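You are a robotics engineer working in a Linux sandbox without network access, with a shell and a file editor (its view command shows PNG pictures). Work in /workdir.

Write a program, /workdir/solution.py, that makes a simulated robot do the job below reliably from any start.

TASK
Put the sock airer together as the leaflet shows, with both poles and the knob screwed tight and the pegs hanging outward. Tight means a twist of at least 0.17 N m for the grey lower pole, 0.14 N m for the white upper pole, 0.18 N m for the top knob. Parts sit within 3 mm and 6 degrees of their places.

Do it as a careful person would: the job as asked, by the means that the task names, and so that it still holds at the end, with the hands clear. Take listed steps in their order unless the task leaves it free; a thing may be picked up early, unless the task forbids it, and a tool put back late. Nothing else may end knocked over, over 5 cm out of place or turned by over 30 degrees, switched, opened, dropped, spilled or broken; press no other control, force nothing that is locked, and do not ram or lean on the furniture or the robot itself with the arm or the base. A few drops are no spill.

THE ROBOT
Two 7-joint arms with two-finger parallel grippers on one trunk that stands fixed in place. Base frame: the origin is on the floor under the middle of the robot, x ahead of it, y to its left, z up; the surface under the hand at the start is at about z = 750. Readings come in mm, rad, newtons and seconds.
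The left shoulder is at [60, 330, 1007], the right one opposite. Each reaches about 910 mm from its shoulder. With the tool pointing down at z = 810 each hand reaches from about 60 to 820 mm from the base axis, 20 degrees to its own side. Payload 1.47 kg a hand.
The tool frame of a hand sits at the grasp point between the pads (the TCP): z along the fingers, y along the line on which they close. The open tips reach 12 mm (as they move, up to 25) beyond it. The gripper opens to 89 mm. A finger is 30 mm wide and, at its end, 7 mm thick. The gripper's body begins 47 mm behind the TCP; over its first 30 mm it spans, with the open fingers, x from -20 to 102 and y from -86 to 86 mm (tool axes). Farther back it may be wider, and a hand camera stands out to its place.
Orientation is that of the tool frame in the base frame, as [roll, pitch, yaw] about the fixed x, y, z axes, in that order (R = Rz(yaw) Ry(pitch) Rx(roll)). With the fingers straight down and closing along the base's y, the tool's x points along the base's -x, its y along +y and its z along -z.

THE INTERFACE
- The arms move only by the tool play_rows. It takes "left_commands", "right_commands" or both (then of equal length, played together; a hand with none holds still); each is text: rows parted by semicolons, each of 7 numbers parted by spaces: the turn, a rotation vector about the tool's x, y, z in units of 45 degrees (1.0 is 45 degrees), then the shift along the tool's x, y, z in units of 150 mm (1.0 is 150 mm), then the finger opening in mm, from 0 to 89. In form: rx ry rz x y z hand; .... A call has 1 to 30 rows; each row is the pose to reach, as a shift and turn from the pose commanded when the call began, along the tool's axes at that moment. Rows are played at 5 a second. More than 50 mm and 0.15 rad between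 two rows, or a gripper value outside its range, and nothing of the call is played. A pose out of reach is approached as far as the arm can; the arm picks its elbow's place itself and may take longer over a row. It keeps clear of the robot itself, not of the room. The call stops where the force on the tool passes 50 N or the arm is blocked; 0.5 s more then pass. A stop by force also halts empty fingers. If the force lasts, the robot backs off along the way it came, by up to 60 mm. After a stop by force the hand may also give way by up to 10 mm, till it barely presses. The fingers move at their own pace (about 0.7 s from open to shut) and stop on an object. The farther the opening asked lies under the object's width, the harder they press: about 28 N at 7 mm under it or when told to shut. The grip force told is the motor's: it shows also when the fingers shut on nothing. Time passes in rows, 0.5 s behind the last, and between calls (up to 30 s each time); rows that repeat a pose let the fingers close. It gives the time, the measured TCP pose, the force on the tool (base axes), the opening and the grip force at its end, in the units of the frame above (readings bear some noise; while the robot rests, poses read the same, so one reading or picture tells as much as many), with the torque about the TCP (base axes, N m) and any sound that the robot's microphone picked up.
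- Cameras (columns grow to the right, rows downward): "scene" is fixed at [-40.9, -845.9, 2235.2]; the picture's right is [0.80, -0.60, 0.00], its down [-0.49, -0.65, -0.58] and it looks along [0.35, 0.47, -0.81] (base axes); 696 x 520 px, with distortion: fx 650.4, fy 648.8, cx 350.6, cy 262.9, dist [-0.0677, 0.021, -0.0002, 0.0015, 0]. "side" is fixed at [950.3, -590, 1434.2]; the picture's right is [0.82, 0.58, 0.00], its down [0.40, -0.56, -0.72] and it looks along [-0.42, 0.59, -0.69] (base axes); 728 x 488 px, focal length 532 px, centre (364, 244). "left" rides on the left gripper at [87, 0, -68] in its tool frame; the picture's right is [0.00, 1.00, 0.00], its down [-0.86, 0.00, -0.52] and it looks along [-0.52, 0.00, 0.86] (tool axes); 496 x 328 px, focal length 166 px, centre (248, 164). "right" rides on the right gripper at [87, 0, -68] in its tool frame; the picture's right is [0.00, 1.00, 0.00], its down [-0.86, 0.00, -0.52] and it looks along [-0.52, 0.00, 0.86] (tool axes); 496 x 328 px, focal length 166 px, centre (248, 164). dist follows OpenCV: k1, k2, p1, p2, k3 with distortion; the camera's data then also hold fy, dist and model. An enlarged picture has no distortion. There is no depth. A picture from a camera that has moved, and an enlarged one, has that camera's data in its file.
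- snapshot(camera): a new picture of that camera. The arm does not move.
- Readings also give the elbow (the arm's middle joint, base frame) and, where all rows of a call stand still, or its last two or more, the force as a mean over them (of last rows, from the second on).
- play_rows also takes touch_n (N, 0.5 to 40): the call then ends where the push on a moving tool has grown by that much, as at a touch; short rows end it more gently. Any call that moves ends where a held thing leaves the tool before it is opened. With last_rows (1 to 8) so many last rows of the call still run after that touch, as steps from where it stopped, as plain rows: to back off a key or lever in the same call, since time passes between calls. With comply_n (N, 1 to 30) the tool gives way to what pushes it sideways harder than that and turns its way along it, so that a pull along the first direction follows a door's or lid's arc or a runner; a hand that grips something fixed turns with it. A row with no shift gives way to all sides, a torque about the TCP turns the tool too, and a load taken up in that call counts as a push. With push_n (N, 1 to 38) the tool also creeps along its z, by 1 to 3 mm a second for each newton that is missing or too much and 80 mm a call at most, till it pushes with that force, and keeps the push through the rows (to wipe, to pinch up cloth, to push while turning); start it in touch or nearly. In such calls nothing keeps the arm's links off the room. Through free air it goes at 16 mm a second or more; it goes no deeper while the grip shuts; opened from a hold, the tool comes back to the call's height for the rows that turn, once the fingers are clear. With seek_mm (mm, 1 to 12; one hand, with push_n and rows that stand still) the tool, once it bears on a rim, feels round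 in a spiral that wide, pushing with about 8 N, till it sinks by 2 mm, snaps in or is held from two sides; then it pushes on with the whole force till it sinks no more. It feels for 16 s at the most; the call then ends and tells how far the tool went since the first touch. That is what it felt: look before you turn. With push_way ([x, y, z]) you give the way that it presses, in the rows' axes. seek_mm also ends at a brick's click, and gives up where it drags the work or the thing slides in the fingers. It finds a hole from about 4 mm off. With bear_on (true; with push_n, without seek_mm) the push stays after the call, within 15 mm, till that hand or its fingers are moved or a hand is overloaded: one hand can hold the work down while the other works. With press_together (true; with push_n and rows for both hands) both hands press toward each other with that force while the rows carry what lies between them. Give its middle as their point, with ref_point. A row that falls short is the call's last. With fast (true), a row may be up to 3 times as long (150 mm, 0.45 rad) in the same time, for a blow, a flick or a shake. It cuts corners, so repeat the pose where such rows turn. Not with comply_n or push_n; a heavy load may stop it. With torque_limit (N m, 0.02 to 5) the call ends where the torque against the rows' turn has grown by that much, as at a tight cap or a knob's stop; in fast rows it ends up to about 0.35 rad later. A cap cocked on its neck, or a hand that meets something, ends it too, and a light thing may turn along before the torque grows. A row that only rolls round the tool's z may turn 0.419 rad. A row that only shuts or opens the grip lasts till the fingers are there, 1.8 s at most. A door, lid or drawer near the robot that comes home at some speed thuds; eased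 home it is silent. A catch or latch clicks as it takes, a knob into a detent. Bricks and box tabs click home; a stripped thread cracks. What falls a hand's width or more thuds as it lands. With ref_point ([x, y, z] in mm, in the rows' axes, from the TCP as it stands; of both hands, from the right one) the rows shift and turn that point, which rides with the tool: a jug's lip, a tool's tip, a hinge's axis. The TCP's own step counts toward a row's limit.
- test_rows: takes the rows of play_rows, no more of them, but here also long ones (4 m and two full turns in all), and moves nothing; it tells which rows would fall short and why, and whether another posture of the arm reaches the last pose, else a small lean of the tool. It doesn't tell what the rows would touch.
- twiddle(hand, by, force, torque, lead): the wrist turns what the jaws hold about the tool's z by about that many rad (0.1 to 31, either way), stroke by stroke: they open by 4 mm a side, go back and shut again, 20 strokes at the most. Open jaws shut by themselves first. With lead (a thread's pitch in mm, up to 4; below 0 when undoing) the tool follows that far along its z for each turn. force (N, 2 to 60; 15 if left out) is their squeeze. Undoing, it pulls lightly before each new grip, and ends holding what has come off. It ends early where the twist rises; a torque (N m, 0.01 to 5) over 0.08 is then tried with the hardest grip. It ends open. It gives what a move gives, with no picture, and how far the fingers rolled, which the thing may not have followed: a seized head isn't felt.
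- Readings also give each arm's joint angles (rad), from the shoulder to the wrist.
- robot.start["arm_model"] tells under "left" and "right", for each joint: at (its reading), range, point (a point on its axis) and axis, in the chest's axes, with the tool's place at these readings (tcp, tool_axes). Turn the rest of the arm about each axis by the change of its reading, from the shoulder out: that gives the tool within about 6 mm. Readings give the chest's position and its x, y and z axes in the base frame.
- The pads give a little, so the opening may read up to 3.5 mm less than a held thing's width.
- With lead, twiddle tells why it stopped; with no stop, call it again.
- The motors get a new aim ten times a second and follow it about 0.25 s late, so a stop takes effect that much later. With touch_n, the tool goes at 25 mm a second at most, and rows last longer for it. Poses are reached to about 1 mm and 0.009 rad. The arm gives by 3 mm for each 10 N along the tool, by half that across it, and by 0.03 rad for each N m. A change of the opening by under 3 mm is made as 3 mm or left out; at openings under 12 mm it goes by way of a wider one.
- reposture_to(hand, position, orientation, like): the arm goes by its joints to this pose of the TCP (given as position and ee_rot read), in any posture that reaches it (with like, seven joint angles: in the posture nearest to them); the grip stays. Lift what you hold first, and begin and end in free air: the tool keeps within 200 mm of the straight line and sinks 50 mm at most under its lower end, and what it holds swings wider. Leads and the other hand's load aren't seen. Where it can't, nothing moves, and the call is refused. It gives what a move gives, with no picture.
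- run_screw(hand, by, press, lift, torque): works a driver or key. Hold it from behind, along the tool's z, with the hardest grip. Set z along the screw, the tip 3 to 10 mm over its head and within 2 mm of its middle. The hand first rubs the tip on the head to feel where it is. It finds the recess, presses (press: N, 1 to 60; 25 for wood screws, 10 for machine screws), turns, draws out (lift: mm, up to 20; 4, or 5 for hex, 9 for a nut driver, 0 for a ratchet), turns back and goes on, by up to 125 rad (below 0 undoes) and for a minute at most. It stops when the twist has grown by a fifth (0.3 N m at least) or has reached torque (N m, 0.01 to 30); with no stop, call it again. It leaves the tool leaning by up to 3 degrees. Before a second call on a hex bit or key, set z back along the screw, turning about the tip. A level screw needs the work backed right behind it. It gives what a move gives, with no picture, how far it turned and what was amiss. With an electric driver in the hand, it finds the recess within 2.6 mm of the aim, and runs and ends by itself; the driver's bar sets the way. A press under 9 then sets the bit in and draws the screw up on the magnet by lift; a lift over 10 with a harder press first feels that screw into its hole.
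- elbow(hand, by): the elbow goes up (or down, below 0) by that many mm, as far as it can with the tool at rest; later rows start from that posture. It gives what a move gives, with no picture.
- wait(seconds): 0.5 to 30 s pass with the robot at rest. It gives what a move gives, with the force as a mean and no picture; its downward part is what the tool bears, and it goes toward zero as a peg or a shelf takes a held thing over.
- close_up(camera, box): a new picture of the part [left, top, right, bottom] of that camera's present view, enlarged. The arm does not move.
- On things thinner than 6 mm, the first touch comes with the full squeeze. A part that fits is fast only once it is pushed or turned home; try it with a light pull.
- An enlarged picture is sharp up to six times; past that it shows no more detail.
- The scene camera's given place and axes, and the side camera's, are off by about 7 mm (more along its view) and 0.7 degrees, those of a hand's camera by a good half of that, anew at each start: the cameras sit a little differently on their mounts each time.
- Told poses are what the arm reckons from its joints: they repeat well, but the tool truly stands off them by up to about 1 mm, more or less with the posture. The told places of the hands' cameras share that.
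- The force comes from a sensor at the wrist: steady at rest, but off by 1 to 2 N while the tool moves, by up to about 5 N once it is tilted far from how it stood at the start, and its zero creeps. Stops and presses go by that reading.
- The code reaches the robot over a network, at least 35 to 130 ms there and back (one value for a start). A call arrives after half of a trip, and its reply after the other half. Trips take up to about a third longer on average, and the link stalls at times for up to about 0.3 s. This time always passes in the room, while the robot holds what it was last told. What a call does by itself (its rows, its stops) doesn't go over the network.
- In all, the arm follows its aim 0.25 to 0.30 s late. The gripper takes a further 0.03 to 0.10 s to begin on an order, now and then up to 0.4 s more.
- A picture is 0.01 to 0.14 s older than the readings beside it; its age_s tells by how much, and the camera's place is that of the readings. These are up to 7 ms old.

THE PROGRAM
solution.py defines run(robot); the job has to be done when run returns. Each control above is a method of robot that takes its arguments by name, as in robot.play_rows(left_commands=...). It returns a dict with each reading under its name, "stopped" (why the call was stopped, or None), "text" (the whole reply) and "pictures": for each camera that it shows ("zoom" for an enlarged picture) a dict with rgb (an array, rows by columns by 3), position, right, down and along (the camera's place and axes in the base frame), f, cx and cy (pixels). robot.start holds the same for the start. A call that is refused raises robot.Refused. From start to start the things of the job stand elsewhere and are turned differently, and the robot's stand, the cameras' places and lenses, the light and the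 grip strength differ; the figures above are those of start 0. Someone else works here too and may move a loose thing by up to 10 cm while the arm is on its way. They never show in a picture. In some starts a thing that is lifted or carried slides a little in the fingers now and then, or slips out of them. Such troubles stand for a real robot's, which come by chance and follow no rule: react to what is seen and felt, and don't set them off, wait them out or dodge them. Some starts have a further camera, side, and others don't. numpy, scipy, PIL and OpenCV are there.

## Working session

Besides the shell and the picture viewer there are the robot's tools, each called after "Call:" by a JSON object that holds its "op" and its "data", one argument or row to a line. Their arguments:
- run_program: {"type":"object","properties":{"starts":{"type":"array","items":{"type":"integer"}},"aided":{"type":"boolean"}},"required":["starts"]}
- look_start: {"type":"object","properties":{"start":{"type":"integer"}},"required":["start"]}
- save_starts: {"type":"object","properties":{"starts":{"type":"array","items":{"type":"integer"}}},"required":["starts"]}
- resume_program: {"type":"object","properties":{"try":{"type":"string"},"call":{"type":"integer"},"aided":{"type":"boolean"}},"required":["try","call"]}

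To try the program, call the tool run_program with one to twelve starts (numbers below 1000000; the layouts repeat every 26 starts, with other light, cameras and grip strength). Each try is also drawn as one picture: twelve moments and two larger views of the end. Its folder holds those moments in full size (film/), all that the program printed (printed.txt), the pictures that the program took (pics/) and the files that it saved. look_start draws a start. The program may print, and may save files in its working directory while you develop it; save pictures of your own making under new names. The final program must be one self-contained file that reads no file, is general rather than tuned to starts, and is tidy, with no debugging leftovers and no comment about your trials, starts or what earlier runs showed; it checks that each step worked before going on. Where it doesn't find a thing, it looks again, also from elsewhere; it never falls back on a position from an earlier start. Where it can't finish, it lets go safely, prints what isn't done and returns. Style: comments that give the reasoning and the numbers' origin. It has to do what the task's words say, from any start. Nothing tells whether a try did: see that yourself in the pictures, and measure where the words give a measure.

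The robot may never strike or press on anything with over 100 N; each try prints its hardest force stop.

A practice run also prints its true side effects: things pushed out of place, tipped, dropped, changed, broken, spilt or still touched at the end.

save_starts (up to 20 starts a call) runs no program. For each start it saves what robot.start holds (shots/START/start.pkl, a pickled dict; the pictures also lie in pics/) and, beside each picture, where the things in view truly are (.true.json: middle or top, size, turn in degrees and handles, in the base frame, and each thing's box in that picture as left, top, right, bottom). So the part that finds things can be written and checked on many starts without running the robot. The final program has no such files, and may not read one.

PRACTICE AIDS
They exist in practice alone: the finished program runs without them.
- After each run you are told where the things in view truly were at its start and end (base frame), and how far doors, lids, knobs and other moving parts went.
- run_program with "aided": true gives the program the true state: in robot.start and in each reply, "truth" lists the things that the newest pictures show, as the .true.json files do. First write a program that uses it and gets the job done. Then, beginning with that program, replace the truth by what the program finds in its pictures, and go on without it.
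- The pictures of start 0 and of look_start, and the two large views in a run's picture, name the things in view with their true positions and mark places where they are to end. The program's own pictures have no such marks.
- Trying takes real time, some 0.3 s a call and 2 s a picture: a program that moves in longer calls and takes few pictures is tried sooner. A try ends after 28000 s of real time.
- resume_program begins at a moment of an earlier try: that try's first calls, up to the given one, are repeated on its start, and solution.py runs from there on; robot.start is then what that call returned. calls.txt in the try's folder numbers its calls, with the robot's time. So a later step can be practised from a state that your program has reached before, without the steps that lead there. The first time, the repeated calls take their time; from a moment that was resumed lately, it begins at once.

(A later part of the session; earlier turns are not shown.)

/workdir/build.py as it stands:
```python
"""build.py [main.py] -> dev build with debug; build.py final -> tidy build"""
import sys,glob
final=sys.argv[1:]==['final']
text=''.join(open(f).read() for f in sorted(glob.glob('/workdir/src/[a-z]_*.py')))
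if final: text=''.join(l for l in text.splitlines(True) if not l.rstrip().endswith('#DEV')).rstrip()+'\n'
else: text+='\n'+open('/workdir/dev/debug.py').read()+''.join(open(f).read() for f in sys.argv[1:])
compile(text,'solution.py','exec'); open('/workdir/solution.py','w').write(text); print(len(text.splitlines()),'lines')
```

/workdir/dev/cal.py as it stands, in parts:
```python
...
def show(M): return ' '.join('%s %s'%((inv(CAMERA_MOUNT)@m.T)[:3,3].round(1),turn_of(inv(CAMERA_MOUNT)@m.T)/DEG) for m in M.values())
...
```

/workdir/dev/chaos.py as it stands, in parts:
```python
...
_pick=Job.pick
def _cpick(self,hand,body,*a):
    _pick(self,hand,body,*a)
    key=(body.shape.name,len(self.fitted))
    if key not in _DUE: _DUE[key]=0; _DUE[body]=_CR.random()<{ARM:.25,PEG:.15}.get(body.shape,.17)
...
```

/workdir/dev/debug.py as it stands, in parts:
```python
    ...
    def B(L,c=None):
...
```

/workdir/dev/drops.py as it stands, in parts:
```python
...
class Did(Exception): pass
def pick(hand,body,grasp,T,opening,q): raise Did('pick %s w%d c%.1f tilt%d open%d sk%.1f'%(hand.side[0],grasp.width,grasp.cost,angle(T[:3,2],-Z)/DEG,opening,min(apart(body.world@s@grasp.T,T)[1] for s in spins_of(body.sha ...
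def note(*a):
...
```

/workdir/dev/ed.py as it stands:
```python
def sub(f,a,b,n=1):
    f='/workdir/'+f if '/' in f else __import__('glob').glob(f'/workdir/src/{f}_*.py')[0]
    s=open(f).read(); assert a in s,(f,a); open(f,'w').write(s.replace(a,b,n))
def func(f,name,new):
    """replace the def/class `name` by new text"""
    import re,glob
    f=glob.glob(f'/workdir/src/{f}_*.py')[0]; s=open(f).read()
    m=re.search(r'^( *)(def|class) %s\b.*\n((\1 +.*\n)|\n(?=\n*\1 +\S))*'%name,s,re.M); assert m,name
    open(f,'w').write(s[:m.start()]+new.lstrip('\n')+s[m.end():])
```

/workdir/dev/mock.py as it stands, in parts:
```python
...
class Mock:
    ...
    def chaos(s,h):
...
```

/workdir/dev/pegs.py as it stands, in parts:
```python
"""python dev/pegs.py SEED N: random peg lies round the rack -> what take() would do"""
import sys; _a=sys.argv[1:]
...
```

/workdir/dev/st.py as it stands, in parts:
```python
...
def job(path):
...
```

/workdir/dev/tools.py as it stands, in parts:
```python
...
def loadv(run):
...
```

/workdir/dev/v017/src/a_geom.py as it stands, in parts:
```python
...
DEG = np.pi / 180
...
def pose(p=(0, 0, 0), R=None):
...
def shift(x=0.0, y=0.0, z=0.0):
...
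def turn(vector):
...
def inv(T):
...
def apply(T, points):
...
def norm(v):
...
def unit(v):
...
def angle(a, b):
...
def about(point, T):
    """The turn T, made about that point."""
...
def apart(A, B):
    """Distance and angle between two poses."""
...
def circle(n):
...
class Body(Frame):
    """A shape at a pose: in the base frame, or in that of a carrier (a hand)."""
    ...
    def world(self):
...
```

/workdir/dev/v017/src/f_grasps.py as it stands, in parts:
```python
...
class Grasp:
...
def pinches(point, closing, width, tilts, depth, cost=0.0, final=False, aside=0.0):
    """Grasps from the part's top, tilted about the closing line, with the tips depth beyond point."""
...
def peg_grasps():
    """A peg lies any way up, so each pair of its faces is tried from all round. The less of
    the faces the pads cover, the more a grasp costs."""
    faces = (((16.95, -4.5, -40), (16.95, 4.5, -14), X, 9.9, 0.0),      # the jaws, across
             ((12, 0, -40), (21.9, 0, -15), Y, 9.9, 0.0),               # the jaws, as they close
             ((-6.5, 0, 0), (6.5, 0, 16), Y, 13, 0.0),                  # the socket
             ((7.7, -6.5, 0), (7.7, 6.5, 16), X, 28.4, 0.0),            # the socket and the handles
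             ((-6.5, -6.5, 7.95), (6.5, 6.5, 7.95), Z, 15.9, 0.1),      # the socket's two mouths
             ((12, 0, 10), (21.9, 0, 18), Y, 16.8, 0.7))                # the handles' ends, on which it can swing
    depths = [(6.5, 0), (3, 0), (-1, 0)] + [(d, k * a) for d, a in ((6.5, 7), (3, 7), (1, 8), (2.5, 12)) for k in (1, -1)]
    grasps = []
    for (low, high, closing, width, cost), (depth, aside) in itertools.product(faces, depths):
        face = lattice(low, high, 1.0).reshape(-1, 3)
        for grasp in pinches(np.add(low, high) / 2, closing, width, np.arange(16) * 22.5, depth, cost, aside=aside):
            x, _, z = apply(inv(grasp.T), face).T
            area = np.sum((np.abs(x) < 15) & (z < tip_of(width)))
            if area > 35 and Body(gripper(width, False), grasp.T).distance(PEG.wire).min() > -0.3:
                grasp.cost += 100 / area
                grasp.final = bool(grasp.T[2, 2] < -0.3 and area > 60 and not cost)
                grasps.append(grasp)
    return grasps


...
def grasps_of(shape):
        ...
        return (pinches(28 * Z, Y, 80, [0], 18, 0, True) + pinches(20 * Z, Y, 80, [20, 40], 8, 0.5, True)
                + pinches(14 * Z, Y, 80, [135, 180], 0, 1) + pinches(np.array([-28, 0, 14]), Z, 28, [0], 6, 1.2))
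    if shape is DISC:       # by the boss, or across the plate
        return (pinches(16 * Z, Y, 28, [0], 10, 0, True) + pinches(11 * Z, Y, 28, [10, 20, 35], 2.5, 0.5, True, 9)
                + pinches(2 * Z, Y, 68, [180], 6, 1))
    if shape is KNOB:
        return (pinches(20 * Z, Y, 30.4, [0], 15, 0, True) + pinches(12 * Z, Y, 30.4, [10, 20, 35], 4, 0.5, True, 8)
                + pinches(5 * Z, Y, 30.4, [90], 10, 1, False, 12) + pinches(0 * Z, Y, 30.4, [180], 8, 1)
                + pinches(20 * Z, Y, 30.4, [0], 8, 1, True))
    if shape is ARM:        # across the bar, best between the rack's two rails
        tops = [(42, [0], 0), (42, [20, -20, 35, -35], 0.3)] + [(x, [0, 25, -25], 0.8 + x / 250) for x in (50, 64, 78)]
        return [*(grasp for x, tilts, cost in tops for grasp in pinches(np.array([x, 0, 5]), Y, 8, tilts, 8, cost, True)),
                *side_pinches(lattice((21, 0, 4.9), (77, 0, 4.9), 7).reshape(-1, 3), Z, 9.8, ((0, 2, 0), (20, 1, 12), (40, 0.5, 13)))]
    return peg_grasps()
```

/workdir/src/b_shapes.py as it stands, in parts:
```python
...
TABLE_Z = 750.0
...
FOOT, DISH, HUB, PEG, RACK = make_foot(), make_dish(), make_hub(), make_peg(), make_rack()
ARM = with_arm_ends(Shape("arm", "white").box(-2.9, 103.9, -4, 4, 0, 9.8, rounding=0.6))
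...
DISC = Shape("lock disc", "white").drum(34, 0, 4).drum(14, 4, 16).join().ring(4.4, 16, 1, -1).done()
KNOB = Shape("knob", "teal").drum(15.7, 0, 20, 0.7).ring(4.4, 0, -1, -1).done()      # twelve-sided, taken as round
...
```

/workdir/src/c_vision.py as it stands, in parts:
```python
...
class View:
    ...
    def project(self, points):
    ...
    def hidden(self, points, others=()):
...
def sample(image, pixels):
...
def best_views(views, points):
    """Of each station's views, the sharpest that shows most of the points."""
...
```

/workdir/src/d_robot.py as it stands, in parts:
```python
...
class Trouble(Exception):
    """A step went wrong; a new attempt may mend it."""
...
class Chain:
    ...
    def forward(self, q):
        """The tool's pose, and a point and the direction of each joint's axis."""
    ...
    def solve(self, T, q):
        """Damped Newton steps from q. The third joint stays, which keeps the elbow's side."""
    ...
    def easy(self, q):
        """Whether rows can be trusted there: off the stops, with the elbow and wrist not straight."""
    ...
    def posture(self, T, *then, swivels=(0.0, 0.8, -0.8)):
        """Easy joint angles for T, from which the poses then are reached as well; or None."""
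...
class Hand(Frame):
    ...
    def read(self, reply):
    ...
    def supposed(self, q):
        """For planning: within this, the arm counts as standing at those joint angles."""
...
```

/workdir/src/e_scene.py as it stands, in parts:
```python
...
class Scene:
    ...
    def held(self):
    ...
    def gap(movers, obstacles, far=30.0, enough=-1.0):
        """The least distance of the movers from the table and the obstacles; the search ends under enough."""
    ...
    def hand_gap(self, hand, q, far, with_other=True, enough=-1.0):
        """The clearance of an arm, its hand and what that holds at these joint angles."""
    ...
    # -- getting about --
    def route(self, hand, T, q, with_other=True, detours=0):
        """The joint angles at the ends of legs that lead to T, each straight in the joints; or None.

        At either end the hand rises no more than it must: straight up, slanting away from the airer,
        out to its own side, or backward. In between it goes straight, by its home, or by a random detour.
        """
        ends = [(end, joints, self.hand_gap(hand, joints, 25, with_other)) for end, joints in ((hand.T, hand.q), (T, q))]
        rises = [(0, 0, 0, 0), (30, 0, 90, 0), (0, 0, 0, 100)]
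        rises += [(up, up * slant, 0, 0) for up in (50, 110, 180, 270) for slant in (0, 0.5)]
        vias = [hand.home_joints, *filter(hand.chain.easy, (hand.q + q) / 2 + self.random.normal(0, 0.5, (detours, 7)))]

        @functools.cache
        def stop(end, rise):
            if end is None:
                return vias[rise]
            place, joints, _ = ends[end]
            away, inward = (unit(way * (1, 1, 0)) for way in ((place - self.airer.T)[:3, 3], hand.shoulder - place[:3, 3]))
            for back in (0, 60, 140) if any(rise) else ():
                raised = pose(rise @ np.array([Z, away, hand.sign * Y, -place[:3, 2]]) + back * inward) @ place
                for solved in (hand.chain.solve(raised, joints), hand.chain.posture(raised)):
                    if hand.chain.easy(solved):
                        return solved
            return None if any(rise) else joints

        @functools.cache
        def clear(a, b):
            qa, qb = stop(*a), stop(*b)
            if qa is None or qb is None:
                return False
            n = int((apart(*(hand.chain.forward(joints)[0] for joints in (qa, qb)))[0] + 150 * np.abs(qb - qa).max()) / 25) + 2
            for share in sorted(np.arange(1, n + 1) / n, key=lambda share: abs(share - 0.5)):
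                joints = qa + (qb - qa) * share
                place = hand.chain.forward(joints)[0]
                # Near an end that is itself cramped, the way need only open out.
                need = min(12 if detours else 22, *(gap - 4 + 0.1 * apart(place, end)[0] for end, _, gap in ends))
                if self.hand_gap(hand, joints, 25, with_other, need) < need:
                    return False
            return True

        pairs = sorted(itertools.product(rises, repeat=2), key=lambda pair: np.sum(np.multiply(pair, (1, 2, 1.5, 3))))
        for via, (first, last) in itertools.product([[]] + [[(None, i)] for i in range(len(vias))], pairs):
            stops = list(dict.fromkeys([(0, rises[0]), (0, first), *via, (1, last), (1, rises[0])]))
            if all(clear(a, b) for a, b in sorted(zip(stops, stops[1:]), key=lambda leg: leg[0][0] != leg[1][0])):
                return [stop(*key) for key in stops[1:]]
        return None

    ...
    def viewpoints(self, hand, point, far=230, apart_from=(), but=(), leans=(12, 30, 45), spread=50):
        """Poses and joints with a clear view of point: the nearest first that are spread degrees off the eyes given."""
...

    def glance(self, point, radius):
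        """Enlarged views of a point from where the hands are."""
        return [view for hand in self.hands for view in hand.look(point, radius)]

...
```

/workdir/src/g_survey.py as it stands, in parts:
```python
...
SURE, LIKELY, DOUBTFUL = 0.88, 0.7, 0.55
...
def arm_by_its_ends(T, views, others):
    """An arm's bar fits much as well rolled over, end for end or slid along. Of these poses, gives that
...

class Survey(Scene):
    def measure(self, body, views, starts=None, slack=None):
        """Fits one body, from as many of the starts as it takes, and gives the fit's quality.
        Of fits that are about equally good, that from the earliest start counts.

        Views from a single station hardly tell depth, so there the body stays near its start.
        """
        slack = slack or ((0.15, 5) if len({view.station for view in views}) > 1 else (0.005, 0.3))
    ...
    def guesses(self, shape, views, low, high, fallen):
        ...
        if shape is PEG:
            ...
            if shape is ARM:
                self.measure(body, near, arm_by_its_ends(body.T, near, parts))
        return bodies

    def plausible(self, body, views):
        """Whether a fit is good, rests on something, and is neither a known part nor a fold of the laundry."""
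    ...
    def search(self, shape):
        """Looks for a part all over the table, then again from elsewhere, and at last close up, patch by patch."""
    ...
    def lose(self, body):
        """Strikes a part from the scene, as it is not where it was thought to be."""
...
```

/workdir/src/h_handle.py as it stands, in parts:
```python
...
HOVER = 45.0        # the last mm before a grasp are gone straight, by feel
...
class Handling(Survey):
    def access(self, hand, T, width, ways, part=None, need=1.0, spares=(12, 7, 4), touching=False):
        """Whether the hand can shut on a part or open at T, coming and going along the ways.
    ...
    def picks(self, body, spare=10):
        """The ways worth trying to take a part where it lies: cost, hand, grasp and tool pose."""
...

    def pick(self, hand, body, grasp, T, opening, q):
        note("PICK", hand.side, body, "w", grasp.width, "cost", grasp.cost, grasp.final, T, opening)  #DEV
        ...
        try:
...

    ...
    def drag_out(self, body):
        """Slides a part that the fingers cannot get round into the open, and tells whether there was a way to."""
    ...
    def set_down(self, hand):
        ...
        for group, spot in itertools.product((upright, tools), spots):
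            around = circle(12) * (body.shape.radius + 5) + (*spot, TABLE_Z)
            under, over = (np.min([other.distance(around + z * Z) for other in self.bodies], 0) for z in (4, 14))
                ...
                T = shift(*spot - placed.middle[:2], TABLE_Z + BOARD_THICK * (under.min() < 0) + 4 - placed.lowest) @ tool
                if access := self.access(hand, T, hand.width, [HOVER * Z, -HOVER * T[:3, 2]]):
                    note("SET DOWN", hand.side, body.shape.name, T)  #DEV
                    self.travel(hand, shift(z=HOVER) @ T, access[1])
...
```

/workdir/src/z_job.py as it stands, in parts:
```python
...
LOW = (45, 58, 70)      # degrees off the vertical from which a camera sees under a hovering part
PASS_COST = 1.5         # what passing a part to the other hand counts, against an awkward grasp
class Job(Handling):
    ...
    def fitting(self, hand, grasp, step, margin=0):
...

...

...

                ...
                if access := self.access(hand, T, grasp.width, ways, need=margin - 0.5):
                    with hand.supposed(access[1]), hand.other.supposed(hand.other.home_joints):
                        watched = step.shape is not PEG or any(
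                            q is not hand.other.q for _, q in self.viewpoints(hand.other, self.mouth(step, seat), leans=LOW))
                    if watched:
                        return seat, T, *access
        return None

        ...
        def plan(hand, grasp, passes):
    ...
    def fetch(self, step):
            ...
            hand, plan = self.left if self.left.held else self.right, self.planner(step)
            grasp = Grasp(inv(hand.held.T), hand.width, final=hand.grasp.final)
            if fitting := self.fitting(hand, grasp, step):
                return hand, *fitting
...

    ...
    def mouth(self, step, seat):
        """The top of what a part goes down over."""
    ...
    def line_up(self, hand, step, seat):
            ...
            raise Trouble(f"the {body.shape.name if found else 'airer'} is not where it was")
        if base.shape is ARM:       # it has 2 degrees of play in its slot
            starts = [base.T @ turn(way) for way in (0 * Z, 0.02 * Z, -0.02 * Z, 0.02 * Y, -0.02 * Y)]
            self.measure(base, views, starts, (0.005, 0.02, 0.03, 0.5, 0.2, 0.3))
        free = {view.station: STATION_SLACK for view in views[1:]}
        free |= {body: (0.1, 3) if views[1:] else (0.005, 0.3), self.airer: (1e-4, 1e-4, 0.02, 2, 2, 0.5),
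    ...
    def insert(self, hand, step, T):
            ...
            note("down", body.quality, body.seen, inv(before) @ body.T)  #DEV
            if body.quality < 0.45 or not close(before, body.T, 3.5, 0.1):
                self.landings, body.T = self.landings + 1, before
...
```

```bash
cd /workdir && cat > /tmp/e.py <<'E'
exec(open('/workdir/dev/ed.py').read())
sub('f','''    the faces the pads cover, the more a grasp costs."""
    faces = (((16.95, -4.5, -40), (16.95, 4.5, -14), X, 9.9, 0.0),      # the jaws, across
             ((12, 0, -40), (21.9, 0, -15), Y, 9.9, 0.0),               # the jaws, as they close
             ((-6.5, 0, 0), (6.5, 0, 16), Y, 13, 0.0),                  # the socket
             ((7.7, -6.5, 0), (7.7, 6.5, 16), X, 28.4, 0.0),            # the socket and the handles
''','''    the faces the pads cover, the more a grasp costs. Only the first three will do for fitting it."""
    faces = (((12, 0, -40), (21.9, 0, -15), Y, 9.9, 0.0),               # the jaws, as they close
             ((-6.5, 0, 0), (6.5, 0, 16), Y, 13, 0.0),                  # the socket
             ((7.7, -6.5, 0), (7.7, 6.5, 16), X, 28.4, 0.0),            # the socket and the handles
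             ((16.95, -4.5, -40), (16.95, 4.5, -14), X, 9.9, 0.01),     # the jaws, across: a finger is where the arm ends
''')
sub('f','pinches(20 * Z, Y, 30.4, [0], 8, 1, True))','pinches(20 * Z, Y, 30.4, [0], 6, 1, True))')
func('e','route','''
    def route(self, hand, T, q, with_other=True, detours=0):
        """The joint angles at the ends of legs that lead to T, each straight in the joints; or None.

        At either end the hand rises no more than it must: straight up, slanting away from the airer,
        out to its own side, or backward. In between it goes straight, by its home, or by a random detour.
        Near an end that is itself cramped, the way need only open out: steeply, if it can.
        """
        ends = [(end, joints, self.hand_gap(hand, joints, 25, with_other)) for end, joints in ((hand.T, hand.q), (T, q))]
        rises = [(0, 0, 0, 0), (30, 0, 90, 0), (0, 0, 0, 100)]
        rises += [(up, up * slant, 0, 0) for up in (50, 110, 180, 270) for slant in (0, 0.5)]
        vias = [hand.home_joints, *filter(hand.chain.easy, (hand.q + q) / 2 + self.random.normal(0, 0.5, (detours, 7)))]

        @functools.cache
        def stop(end, rise):
            if end is None:
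                return vias[rise]
            place, joints, _ = ends[end]
            away, inward = (unit(way * (1, 1, 0)) for way in ((place - self.airer.T)[:3, 3], hand.shoulder - place[:3, 3]))
            for back in (0, 60, 140) if any(rise) else ():
                raised = pose(rise @ np.array([Z, away, hand.sign * Y, -place[:3, 2]]) + back * inward) @ place
                for solved in (hand.chain.solve(raised, joints), hand.chain.posture(raised)):
                    if hand.chain.easy(solved):
                        return solved
            return None if any(rise) else joints

        @functools.cache
        def clear(a, b, slope):
            qa, qb = stop(*a), stop(*b)
            if qa is None or qb is None:
                return False
            # The way is checked every 25 mm, and three times as often where it is narrow.
            n = 3 * int((apart(*(hand.chain.forward(joints)[0] for joints in (qa, qb)))[0] + 150 * np.abs(qb - qa).max()) / 25) + 6
            for i in sorted(range(1, n + 1), key=lambda i: (i % 3, abs(i - n / 2))):
                joints = qa + (qb - qa) * i / n
                place = hand.chain.forward(joints)[0]
                need = min(12 if detours else 22, *(gap - 4 + slope * apart(place, end)[0] for end, _, gap in ends))
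                if (need < 12 or not i % 3) and self.hand_gap(hand, joints, 25, with_other, need) < need:
                    return False
            return True

        pairs = sorted(itertools.product(rises, repeat=2), key=lambda pair: np.sum(np.multiply(pair, (1, 2, 1.5, 3))))
        kinds = [([], 0.3)] * any(gap < 18 for *_, gap in ends) + [([], 0.1)] + [([(None, i)], 0.1) for i in range(len(vias))]
        for (via, slope), (first, last) in itertools.product(kinds, pairs):
            stops = list(dict.fromkeys([(0, rises[0]), (0, first), *via, (1, last), (1, rises[0])]))
            if all(clear(*leg, slope) for leg in sorted(zip(stops, stops[1:]), key=lambda leg: leg[0][0] != leg[1][0])):
                return [stop(*key) for key in stops[1:]]
        return None
''')
sub('e','''    def glance(self''','''    def can_watch(self, hand, point, leans):
        """Whether the hand can look at a point from two sides. From one, a thin post's depth may come out 4 mm off."""
        sights = []
        with hand.supposed(hand.home_joints):
            for T, q in self.viewpoints(hand, point, leans=leans):
                if q is not hand.q:
                    sights.append(apply(T, hand.mount.T[:3, 3]) - point)
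                    if angle(np.array(sights), sights[-1]).max() > 24 * DEG:
                        return True
        return False

    def glance(self''')
sub('z','''                    with hand.supposed(access[1]), hand.other.supposed(hand.other.home_joints):
                        watched = step.shape is not PEG or any(
                            q is not hand.other.q for _, q in self.viewpoints(hand.other, self.mouth(step, seat), leans=LOW))
                    if watched:
                        return seat, T, *access
''','''                    with hand.supposed(access[1]):
                        if step.shape is not PEG or self.can_watch(hand.other, self.mouth(step, seat), LOW):
                            return seat, T, *access
''')
sub('z','''        if base.shape is ARM:       # it has 2 degrees of play in its slot
            starts = [base.T @ turn(way) for way in (0 * Z, 0.02 * Z, -0.02 * Z, 0.02 * Y, -0.02 * Y)]
            self.measure(base, views, starts, (0.005, 0.02, 0.03, 0.5, 0.2, 0.3))
''','''        if base.shape is ARM:       # it is clamped level, but has 2 degrees of play in its slot
            starts = [self.seats[base] @ turn(way) for way in (0 * Z, 0.02 * Z, -0.02 * Z, 0.02 * Y, -0.02 * Y)]
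            self.measure(base, views, starts, (0.005, 0.005, 0.02, 0.5, 0.2, 0.3))
''')
sub('z','''            if body.quality < 0.45 or not close''','''            if body.quality < (LIKELY if body.shape is PEG else 0.45) or not close''')
sub('z','''            grasp = Grasp(inv(hand.held.T), hand.width, final=hand.grasp.final)
''','''            grasp = Grasp(inv(hand.held.T), hand.width, final=hand.grasp.final and self.landings < 5)
            self.landings *= grasp.final        # a hold that keeps failing is changed for another
''')
sub('g','''class Survey(Scene):''','''def knob_by_its_hole(T, views):
    """A knob's outline fits as well end for end. Of the two poses, gives that with a dark spot where the hole is."""
    def darkness(T):
        spots = apply(T, np.vstack([2 * circle(8), 10 * circle(8)]))
        facing = [view for view in views if angle(view.eye - T[:3, 3], -T[:3, 2]) < 70 * DEG and not view.hidden(spots).any()]
        return sum(0.8 - np.divide(*sample(view.smooth + 1, view.project(spots)).reshape(2, -1).mean(1)) for view in facing)

    return max((T, T @ about(KNOB.middle, turn(np.pi * X))), key=darkness)


class Survey(Scene):''')
sub('g','''                self.measure(body, near, arm_by_its_ends(body.T, near, parts))
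''','''                self.measure(body, near, arm_by_its_ends(body.T, near, parts))
            if shape is KNOB:
                body.T = knob_by_its_hole(body.T, near)
''')
sub('h','''                if access := self.access(hand, T, hand.width, [HOVER * Z, -HOVER * T[:3, 2]]):
''','''                free = self.gap([Body(body.shape, T @ body.T)], self.bodies) > 2
                if access := free and self.access(hand, T, hand.width, [HOVER * Z, -HOVER * T[:3, 2]]):
''')
sub('h','''            around = circle(12) * (body.shape.radius + 5) + (*spot, TABLE_Z)''','''            around = circle(30) * (body.shape.radius + 5) + (*spot, TABLE_Z)''')
E
python /tmp/e.py; python build.py dev/resume.py; cat > /tmp/a4.py <<'E'
exec(open('/workdir/dev/tools.py').read())
import re
def dk(T,views):
    spots = apply(T, np.vstack([2 * circle(8), 10 * circle(8)]))
    facing = [view for view in views if angle(view.eye - T[:3, 3], -T[:3, 2]) < 70 * DEG and not view.hidden(spots).any()]
    return [round(float(np.divide(*sample(view.smooth + 1, view.project(spots)).reshape(2, -1).mean(1))),2) for view in facing]
mins=[]
for f in sorted(glob.glob('/workdir/runs/01[678]_start*/log.txt')):
    run=f.split('/')[3]; V=loadv(run)
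    for k,l in enumerate([l for l in open(f) if 'found <knob' in l][:6]):
        p=int(re.search(r' p(\d+)\]',l).group(1)); B=[b for b in V[p]().state if b.shape is KNOB]
        if not B: continue
        views=best_views([V[i]() for i in range(p-(18 if not k else 3),p-(9 if not k else 0))],B[0].corners); T=B[0].T
        a,b=dk(T,views),dk(T@about(KNOB.middle,turn(np.pi*X)),views); flip=knob_by_its_hole(T,views) is not T
        if k or flip: print(run,p,'tilt %d'%(angle(T[:3,2],Z)/DEG),a,b,flip)
        else: mins+=b
print(len(mins),min(mins),max(mins))
E
python /tmp/a4.py
```

```text
2346 lines
018_start11 246 tilt 0 [] [0.08, 0.26, 0.11] True
018_start11 250 tilt 0 [] [0.08, 0.13, 0.08] True
018_start5 195 tilt 2 [] [1.02, 1.03] False
018_start6 177 tilt 87 [0.24] [] False
98 0.97 1.03
```

```bash
cd /workdir && cat > /tmp/e.py <<'E'
exec(open('/workdir/dev/ed.py').read())
func('z','take','''
    def best_pick(self, body, plan):
        """The hand, grasp, tool pose, opening and joints with which a part is easiest to bring to a seat; or None."""
        options = [(cost + PASS_COST * passes, passes, *pick) for cost, *pick in self.picks(body) for passes in range(4)]
        accesses = {}
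        for _, passes, hand, grasp, T in sorted(options, key=lambda option: option[0]):
            if passes or grasp.final:
                if id(T) not in accesses:
                    accesses[id(T)] = self.access(hand, T, grasp.width, [-HOVER * T[:3, 2], HOVER * Z], body)
                # For want of a plan with up to two passes, the part is taken to be set down in the open.
                if (accesses[id(T)] and (passes == 3 or plan(hand, grasp, passes))
                        and self.route(hand, T @ shift(z=-HOVER), accesses[id(T)][1], False)):
                    return hand, grasp, T, *accesses[id(T)]
        note("no grasp", body, len(accesses), sum(map(bool, accesses.values())))  #DEV
        return None

    def take(self, step, plan):
        """Picks up the nearest part of that step that the fingers get round, or else slides one into the open."""
        if not any(body.shape is step.shape for body in self.loose):
            self.search(step.shape)
        parts = sorted((body for body in self.loose if body.shape is step.shape),
                       key=lambda body: norm(body.middle - self.airer.T[:3, 3]))
        lying = [body for body in parts if body.shape in (PEG, DISC) or abs(body.world[2, 2]) < 0.5]
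        for body in parts:
            if pick := self.best_pick(body, plan):
                return self.pick(body, *pick)
            if body.shape is ARM and body in lying and self.drag_out(body):     # before the others roof it over
                break
        else:
            if step.shape is ARM or not any(map(self.drag_out, lying)):
                self.misses.clear()
        for body in parts:
            self.lose(body)
        raise Trouble(f"there is no getting at the {step.shape.name}")
''')
sub('h','def pick(self, hand, body, grasp','def pick(self, body, hand, grasp')
sub('dev/chaos.py','def _cpick(self,hand,body,*a):\n    _pick(self,hand,body,*a)','def _cpick(self,body,*a):\n    _pick(self,body,*a)')
sub('dev/pegs.py','def pick(hand,body,','def pick(body,hand,')
E
python /tmp/e.py; python build.py dev/resume.py; grep -n "pick" dev/mock.py dev/drops.py | head; sed -n 1,30p src/a_geom.py; (timeout 500 python dev/pegs.py 1 22 > /tmp/p1.txt 2>&1 &  timeout 500 python dev/mock.py 10 > /tmp/m10.txt 2>&1; wait); cat /tmp/p1.txt; tail -5 /tmp/m10.txt
```

```text
2356 lines
dev/mock.py:135:    n=int(sys.argv[1]); B=[Body(SH[k],T) for k,T in pickle.load(open(f'/workdir/dev/layouts/{n}.pkl','rb'))]
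dev/mock.py:139:    M=Mock(pickle.load(open('/workdir/shots/0/start.pkl','rb')),B); G=runpy.run_path('/workdir/solution.py'); cal=G['Survey'].calibrate
dev/drops.py:6:def pick(hand,body,grasp,T,opening,q): raise Did('pick %s w%d c%.1f tilt%d open%d sk%.1f'%(hand.side[0],grasp.width,grasp.cost,angle(T[:3,2],-Z)/DEG,opening,min(apart(body.world@s@grasp.T,T)[1] for s in spins_of(body.shape))),hand,grasp)
dev/drops.py:20:    S=homed(job(path)); S.pick=pick; step=[s for s in STEPS if s.shape.name[:4]==name][0]; t=time.process_time(); out=[]
dev/drops.py:24:    pickle.dump((path,b.T),open(f'/tmp/drop_{_a[0]}_{name}{i}.pkl','wb'))
import contextlib
import functools
import itertools
import math

import cv2
import numpy as np
from scipy.spatial.transform import Rotation

cv2.setNumThreads(1)

# ----------------------------------------------------------------------------------------
# Poses: 4 x 4 matrices, in mm.
# ----------------------------------------------------------------------------------------
DEG = np.pi / 180
X, Y, Z = np.eye(3)


def pose(p=(0, 0, 0), R=None):
    T = np.eye(4)
    T[:3, 3] = p
    if R is not None:
        T[:3, :3] = R
    return T


def shift(x=0.0, y=0.0, z=0.0):
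    return pose((x, y, z))


0 [  33. -155.] tilt85 axis19 pick r w9 c0.5 f0 tilt4 open34 passes1 1s
1 [134. -64.] tilt90 axis-110 pick r w13 c0.4 f0 tilt0 open37 passes1 1s
2 [ 138. -178.] tilt86 axis-122 pick r w28 c0.9 f1 tilt18 open52 passes0 1s
3 [ -79. -172.] tilt86 axis-162 pick r w28 c0.8 f1 tilt41 open52 passes0 1s
4 [ 185. -116.] tilt86 axis-30 pick r w9 c0.8 f0 tilt3 open18 passes1 1s
5 [ 130. -173.] tilt65 axis-82 pick r w9 c0.5 f1 tilt1 open34 passes0 0s
6 [ 155. -186.] tilt86 axis-117 pick r w28 c0.8 f1 tilt41 open52 passes0 1s
7 [-154.  -59.] tilt85 axis78 pick r w9 c0.5 f0 tilt4 open34 passes1 0s
8 [ -90. -210.] tilt86 axis-173 pick r w28 c0.8 f1 tilt41 open42 passes0 1s
9 [-19. -50.] tilt65 axis-29 pick r w16 c2.1 f0 tilt1 open41 passes1 1s
10 [126. -69.] tilt85 axis39 pick r w9 c0.9 f0 tilt18 open24 passes1 5s
11 [ 97. -95.] tilt65 axis-172 pick r w9 c0.7 f1 tilt22 open18 passes0 0s
12 [-145. -170.] tilt89 axis148 pick r w13 c0.4 f0 tilt0 open37 passes1 1s
13 [115. -68.] tilt85 axis151 pick r w28 c0.8 f0 tilt4 open36 passes2 3s
14 [ 137. -162.] tilt89 axis114 pick r w13 c0.4 f0 tilt0 open37 passes1 0s
15 [  63. -221.] tilt90 axis-148 pick r w13 c0.4 f0 tilt0 open37 passes1 1s
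16 [-134.  -92.] tilt65 axis-158 pick r w9 c0.5 f1 tilt11 open24 passes0 0s
17 [-125. -178.] tilt65 axis-162 pick r w9 c0.5 f1 tilt1 open18 passes0 0s
18 [  58. -160.] tilt86 axis-53 pick r w15 c1.1 f0 tilt3 open40 passes1 1s
19 [  61. -221.] tilt86 axis170 pick r w28 c0.8 f1 tilt41 open42 passes0 0s
20 [ 72. -64.] tilt90 axis-173 pick r w13 c0.4 f0 tilt0 open37 passes1 1s
21 [-129. -155.] tilt89 axis25 pick r w9 c0.6 f0 tilt0 open34 passes1 1s
The airer is put together.
mock 10 done: clock 1356 calls 1031 cpu 113
```

```bash
cd /workdir && sed -i 's/def pick(hand,body,/def pick(body,hand,/' dev/drops.py && cat > /tmp/e.py <<'E'
exec(open('/workdir/dev/ed.py').read())
sub('a','import contextlib\n','''"""Puts the sock airer together in the leaflet's order: dish, grey pole, white pole, hub, six arms,
lock disc, knob, six pegs.

Things are found and measured with the two hand cameras, by fitting the edges of their known shapes
to enlarged pictures. The same shapes serve to plan grasps and clear ways for the arms. Each part is
picked up, passed to the other hand if it lies the wrong way for fitting, lined up by sight over its
base, lowered by feel, and then seen to sit; the poles and the knob are twisted till the wrist reads
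more than the torque asked. A step that goes wrong raises Trouble and is begun anew from what the
cameras then show.

From the top: poses and solids, the things' shapes, measuring, the robot, the scene, grasps,
finding, handling, the job.
"""
import contextlib
''')
E
python /tmp/e.py; python build.py dev/resume.py; cat build.py; for p in "2 5" "20 15"; do for n in $p; do timeout 280 python dev/mock.py $n > /tmp/m$n.txt 2>&1 & done; wait; done; for n in 2 5 20 15; do tail -2 /tmp/m$n.txt; grep -c "PASS" /tmp/mock_$n/log.txt; grep TROUBLE /tmp/mock_$n/log.txt | cut -c1-120; done
```

```text
2369 lines
"""build.py [main.py] -> dev build with debug; build.py final -> tidy build"""
import sys,glob
final=sys.argv[1:]==['final']
text=''.join(open(f).read() for f in sorted(glob.glob('/workdir/src/[a-z]_*.py')))
if final: text=''.join(l for l in text.splitlines(True) if not l.rstrip().endswith('#DEV')).rstrip()+'\n'
else: text+='\n'+open('/workdir/dev/debug.py').read()+''.join(open(f).read() for f in sys.argv[1:])
compile(text,'solution.py','exec'); open('/workdir/solution.py','w').write(text); print(len(text.splitlines()),'lines')
                                                                ~~~~^^^^^^^^^^^^^^^^^^^^^^^^^^^^^^^^^^^^^^
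FileNotFoundError: [Errno 2] No such file or directory: '/workdir/dev/layouts/2.pkl'
The airer is put together.
mock 5 done: clock 1397 calls 1059 cpu 235
5
The airer is put together.
mock 20 done: clock 1536 calls 1151 cpu 256
6
[1047 1384 243 p219] TROUBLE there is no getting at the peg
The airer is put together.
mock 15 done: clock 1388 calls 1039 cpu 129
4grep: /tmp/mock_2/log.txt: No such file or directory
grep: /tmp/mock_2/log.txt: No such file or directory
```

```bash
cd /workdir && mkdir -p dev/v019 && cp -r src solution.py dev/v019/ && grep -c CHAOS solution.py
```

```text
0
```

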